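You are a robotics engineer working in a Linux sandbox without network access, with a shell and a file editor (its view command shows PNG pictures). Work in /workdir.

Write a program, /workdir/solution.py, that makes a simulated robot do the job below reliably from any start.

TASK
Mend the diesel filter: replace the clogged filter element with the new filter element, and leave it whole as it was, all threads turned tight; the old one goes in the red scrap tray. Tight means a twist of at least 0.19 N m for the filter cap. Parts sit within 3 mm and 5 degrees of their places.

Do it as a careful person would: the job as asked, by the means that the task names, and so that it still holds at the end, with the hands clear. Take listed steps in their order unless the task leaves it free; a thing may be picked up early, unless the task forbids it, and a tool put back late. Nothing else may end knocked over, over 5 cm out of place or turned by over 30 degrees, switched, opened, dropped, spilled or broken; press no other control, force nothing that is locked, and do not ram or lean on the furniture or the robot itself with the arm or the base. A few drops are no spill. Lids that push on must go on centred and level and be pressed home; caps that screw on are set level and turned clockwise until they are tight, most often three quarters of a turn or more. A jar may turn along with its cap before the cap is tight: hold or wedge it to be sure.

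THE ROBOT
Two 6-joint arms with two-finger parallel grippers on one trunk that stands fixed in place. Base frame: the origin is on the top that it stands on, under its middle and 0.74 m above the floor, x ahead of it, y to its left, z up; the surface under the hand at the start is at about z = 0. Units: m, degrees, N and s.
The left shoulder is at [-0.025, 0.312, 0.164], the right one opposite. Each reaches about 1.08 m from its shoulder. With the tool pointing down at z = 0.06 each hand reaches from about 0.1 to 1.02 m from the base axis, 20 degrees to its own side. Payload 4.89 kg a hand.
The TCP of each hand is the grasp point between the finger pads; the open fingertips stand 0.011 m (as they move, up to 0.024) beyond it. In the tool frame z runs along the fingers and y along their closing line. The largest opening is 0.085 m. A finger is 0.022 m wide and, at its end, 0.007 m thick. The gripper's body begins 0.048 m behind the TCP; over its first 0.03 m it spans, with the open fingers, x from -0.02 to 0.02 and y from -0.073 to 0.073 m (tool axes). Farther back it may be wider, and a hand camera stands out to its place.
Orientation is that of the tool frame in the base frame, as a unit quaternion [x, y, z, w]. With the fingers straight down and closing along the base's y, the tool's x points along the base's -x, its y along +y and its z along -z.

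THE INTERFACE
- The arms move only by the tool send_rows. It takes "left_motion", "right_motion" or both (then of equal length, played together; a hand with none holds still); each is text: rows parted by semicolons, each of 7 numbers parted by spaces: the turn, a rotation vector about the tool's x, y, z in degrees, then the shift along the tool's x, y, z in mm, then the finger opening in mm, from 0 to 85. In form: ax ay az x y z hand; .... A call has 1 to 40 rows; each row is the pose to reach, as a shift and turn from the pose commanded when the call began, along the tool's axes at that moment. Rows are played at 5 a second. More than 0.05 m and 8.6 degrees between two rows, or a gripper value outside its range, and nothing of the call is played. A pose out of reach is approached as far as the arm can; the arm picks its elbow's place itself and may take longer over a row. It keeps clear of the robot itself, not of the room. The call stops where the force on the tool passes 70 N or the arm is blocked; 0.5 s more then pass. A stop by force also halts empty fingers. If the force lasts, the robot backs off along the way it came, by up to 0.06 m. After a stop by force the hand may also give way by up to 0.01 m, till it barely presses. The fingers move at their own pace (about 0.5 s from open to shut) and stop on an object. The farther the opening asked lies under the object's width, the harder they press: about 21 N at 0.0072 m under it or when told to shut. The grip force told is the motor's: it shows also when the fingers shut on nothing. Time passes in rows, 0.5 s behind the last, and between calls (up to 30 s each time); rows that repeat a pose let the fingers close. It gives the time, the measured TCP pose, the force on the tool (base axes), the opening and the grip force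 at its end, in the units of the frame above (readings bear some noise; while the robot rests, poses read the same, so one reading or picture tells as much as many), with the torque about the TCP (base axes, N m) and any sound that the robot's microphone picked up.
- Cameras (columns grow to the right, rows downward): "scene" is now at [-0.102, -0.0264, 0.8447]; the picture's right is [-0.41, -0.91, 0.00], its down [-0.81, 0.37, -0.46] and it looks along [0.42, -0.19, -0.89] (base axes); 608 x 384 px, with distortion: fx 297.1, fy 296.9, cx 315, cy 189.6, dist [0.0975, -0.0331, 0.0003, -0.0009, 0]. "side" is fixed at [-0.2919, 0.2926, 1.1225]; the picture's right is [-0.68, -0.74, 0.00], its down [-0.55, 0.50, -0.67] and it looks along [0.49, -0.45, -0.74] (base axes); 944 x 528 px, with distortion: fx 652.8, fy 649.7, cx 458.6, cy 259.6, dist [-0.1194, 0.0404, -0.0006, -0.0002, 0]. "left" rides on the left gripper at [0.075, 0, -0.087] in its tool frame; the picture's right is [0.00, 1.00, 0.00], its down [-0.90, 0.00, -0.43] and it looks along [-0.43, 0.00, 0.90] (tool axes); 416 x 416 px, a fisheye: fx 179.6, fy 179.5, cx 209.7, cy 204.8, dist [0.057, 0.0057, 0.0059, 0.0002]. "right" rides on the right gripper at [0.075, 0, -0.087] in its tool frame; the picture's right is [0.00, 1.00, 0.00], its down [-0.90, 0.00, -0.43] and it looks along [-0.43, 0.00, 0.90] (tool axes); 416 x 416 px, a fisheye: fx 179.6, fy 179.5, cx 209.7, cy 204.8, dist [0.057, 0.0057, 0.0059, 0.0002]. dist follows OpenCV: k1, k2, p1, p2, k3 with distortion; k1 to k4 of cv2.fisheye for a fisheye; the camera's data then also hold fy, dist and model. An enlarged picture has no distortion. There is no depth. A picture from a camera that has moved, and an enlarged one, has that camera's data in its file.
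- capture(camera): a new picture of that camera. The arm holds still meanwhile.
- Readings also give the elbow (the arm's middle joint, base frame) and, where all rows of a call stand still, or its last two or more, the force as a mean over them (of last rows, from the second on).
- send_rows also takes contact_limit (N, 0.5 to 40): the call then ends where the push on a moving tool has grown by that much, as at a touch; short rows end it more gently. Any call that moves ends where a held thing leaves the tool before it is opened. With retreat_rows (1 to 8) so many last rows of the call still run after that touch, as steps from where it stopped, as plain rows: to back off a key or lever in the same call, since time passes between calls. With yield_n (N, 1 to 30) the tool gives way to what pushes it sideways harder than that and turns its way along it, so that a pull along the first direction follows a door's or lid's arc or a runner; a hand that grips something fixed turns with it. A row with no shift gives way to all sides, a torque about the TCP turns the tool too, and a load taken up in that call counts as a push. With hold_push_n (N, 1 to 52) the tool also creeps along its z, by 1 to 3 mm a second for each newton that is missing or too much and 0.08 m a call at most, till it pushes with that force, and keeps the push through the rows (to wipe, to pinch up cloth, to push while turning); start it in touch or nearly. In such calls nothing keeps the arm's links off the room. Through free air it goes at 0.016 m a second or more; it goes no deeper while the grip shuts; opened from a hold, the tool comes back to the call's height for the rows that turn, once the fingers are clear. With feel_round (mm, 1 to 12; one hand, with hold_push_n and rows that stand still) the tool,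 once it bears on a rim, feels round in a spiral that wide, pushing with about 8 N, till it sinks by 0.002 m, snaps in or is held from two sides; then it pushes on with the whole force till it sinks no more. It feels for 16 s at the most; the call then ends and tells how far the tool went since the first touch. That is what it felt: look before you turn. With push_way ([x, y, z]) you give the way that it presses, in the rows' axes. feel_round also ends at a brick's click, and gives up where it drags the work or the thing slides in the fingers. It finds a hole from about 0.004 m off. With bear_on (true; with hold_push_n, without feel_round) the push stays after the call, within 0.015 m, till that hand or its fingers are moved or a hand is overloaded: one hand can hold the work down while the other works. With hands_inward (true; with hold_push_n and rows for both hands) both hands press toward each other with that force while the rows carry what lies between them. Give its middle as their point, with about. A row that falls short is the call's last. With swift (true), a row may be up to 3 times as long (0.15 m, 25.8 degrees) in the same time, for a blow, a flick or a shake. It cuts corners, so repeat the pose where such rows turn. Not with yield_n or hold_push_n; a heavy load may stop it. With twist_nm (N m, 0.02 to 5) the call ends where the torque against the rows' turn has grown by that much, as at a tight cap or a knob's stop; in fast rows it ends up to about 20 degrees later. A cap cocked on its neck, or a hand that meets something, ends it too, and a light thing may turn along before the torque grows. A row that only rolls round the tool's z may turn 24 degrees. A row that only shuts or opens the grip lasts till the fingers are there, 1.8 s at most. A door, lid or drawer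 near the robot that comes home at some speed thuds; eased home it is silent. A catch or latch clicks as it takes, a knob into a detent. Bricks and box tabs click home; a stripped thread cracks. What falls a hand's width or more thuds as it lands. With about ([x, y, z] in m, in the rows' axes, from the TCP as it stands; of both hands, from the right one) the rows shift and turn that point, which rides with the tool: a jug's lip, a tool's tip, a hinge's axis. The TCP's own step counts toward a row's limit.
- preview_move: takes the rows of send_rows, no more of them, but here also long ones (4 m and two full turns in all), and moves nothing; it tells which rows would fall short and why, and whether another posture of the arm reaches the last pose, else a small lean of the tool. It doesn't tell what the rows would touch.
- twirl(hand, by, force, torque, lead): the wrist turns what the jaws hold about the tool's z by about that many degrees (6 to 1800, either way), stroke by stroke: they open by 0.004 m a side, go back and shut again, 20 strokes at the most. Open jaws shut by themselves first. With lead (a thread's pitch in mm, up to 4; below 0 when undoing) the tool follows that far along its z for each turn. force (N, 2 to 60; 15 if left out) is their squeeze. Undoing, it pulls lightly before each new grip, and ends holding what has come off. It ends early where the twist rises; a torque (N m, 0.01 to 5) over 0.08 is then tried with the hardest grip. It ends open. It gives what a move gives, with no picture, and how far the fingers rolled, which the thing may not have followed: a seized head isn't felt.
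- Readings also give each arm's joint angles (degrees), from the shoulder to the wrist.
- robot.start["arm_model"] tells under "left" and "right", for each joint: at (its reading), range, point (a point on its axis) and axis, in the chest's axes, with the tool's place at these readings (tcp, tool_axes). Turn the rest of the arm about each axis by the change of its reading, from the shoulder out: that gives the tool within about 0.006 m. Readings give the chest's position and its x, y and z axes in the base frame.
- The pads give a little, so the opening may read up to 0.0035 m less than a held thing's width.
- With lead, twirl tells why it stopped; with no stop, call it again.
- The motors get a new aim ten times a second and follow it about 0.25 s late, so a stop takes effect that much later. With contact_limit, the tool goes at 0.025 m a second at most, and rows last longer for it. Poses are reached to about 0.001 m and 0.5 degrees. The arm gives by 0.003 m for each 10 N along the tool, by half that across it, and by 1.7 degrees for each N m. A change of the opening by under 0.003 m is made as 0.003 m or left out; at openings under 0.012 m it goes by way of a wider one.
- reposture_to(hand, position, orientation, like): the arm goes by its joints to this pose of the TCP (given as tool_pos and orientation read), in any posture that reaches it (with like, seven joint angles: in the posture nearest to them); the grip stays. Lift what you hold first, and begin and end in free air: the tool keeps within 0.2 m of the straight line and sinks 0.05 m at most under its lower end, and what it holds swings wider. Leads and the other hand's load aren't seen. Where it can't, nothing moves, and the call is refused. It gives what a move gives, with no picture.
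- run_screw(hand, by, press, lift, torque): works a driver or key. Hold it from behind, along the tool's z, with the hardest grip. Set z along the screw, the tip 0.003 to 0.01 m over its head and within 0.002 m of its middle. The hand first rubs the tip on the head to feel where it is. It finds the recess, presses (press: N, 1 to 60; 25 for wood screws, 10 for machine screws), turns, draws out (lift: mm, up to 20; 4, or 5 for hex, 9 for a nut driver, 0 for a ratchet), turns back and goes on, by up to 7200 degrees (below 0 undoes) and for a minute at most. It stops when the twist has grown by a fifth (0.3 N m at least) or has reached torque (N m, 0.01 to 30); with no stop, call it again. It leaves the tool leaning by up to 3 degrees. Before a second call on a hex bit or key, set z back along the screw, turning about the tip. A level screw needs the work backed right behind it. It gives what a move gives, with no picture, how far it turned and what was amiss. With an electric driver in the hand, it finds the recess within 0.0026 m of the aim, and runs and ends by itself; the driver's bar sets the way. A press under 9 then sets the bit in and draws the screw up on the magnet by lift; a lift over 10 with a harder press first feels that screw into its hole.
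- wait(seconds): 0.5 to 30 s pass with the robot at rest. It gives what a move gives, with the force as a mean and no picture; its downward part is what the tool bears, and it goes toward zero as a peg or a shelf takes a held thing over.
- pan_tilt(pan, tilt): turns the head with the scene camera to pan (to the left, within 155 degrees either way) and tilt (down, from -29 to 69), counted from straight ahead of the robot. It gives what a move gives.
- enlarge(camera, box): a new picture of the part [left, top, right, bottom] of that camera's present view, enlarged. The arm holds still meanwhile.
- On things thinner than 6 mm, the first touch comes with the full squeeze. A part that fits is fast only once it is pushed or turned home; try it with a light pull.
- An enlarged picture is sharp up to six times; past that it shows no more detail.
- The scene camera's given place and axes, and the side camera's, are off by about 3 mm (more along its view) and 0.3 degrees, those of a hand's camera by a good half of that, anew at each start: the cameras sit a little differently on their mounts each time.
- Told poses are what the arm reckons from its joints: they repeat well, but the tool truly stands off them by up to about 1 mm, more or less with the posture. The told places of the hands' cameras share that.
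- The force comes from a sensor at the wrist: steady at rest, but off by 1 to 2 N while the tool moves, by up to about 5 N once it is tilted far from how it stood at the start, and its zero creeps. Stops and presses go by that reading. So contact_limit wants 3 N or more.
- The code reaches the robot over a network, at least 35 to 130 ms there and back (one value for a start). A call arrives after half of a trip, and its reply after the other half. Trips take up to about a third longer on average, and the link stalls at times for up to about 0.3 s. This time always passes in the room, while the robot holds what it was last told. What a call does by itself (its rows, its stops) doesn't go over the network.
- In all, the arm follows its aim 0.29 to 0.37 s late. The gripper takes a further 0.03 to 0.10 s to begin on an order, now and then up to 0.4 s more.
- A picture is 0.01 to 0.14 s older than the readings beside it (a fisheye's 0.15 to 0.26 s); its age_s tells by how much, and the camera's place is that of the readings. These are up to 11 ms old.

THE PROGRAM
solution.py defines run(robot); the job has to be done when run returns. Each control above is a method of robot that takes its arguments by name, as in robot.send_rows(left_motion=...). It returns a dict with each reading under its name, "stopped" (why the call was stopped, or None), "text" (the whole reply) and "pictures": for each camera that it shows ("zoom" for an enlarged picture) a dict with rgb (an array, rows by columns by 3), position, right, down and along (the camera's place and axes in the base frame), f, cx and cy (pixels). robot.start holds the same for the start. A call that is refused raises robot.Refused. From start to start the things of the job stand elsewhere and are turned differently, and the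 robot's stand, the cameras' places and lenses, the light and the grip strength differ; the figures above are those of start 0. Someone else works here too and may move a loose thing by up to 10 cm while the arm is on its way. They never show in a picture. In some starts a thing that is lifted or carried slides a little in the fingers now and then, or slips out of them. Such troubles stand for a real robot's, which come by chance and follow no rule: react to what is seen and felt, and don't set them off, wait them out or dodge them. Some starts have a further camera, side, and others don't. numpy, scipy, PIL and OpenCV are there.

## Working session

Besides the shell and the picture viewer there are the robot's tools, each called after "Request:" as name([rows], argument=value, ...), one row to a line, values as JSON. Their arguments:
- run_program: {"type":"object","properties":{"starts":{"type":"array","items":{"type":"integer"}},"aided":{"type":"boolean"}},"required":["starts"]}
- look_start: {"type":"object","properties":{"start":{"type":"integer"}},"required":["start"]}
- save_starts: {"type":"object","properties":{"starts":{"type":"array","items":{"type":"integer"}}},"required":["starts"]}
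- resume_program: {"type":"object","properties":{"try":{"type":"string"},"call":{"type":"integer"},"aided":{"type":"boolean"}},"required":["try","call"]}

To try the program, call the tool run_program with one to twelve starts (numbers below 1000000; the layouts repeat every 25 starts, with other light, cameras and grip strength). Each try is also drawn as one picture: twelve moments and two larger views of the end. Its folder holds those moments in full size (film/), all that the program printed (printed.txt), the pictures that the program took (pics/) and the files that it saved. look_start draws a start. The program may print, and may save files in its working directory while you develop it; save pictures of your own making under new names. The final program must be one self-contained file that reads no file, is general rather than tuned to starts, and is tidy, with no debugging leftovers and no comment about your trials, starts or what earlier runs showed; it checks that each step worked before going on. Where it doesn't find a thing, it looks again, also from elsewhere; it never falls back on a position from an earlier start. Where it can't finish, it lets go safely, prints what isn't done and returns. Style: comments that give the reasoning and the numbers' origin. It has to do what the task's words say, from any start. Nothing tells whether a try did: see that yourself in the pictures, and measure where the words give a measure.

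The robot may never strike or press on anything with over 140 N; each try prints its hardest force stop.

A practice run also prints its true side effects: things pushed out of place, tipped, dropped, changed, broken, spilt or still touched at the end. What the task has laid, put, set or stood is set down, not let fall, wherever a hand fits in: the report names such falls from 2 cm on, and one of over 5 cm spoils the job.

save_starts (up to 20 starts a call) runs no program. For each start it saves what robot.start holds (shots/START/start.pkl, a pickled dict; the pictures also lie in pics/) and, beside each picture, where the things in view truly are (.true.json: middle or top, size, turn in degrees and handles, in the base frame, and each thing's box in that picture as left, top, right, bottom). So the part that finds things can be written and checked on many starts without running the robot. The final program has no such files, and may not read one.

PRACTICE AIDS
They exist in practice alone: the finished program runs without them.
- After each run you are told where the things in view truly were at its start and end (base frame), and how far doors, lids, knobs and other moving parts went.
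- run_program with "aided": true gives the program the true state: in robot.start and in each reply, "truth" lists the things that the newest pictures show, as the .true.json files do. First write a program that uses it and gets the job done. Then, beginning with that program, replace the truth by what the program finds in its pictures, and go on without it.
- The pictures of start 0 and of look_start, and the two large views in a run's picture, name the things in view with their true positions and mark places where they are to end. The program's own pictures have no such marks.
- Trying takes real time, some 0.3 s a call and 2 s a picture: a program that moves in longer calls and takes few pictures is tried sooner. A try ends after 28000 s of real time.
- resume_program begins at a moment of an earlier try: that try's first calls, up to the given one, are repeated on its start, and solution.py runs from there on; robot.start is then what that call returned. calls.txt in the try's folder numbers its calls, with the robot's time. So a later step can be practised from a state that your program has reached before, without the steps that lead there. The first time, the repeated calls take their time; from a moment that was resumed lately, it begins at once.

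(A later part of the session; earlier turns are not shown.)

View /workdir/view/s302.png

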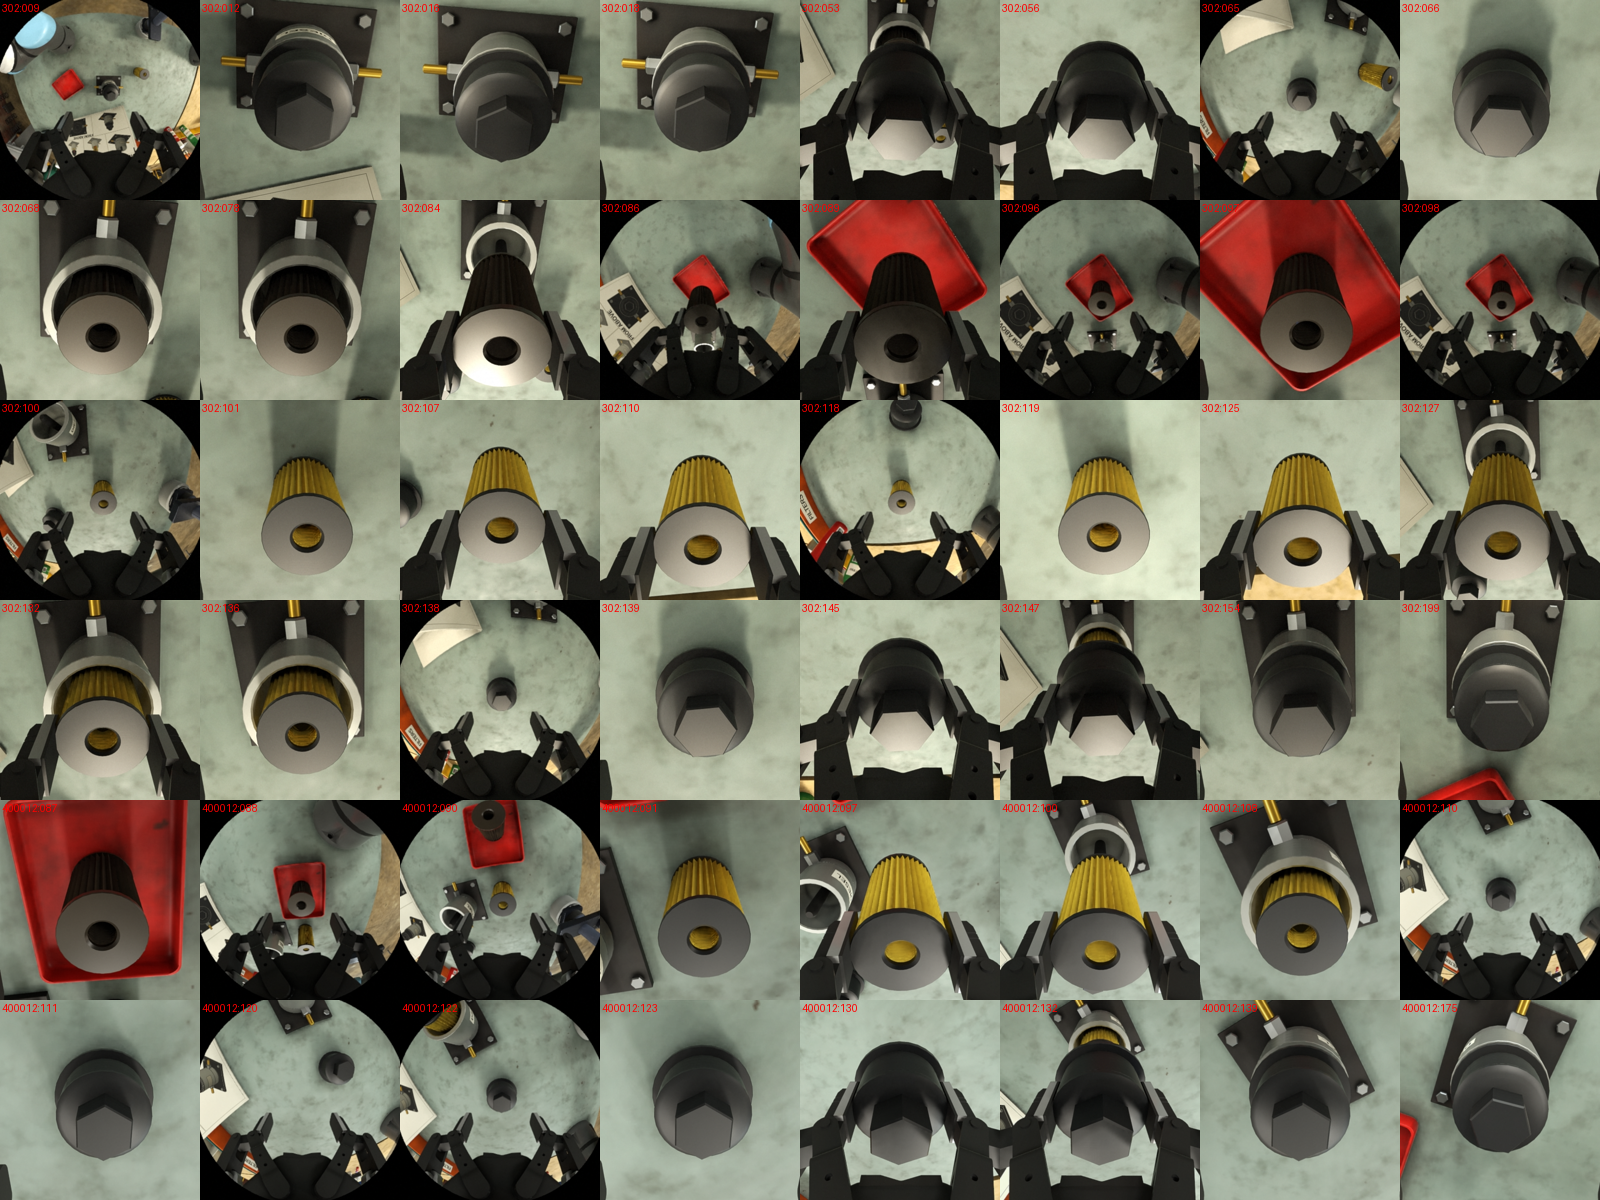

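View /workdir/view/s31621.png

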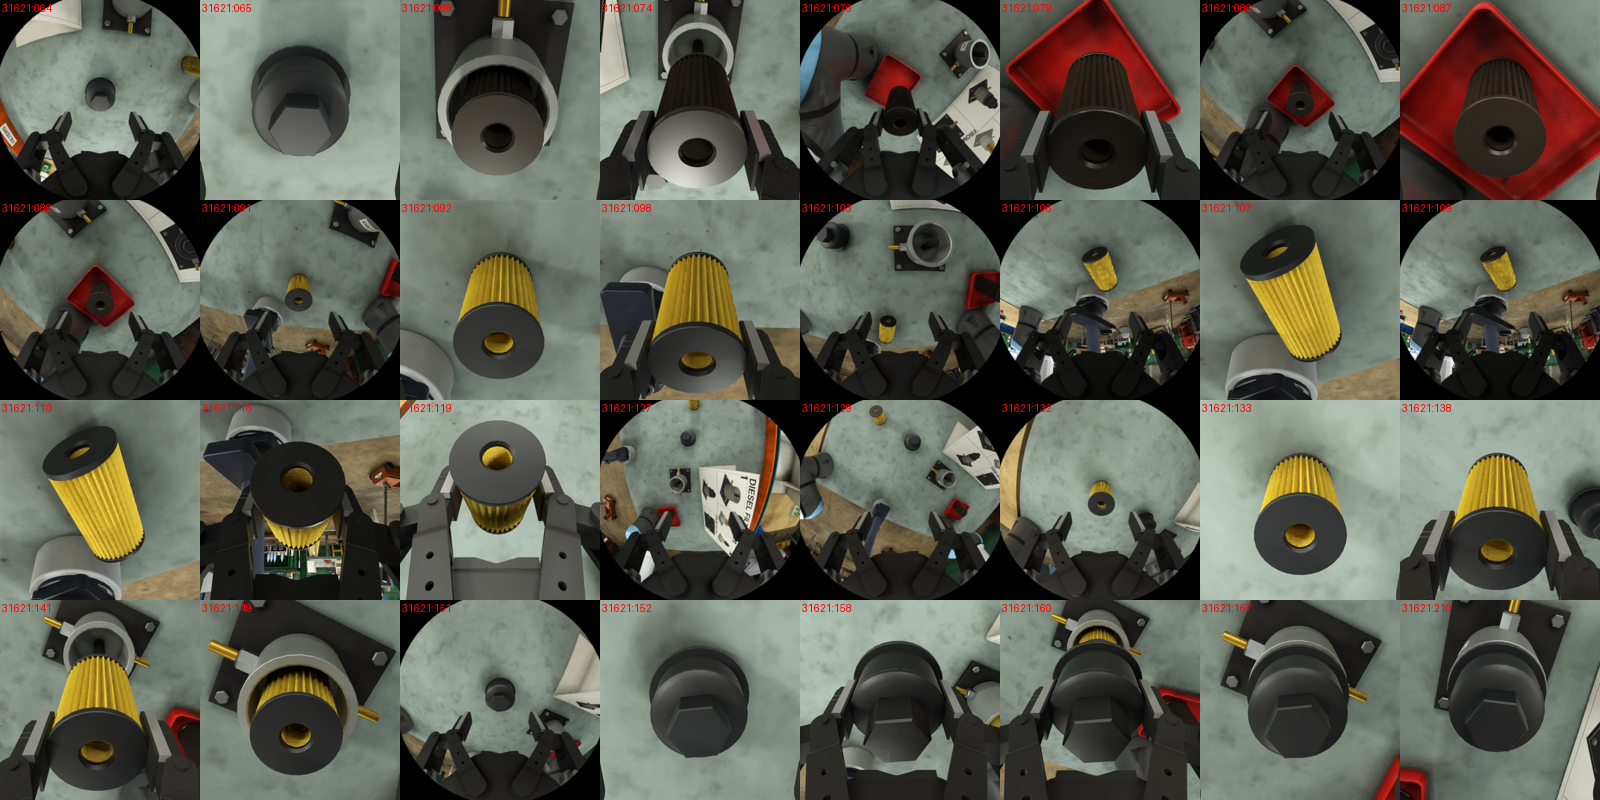

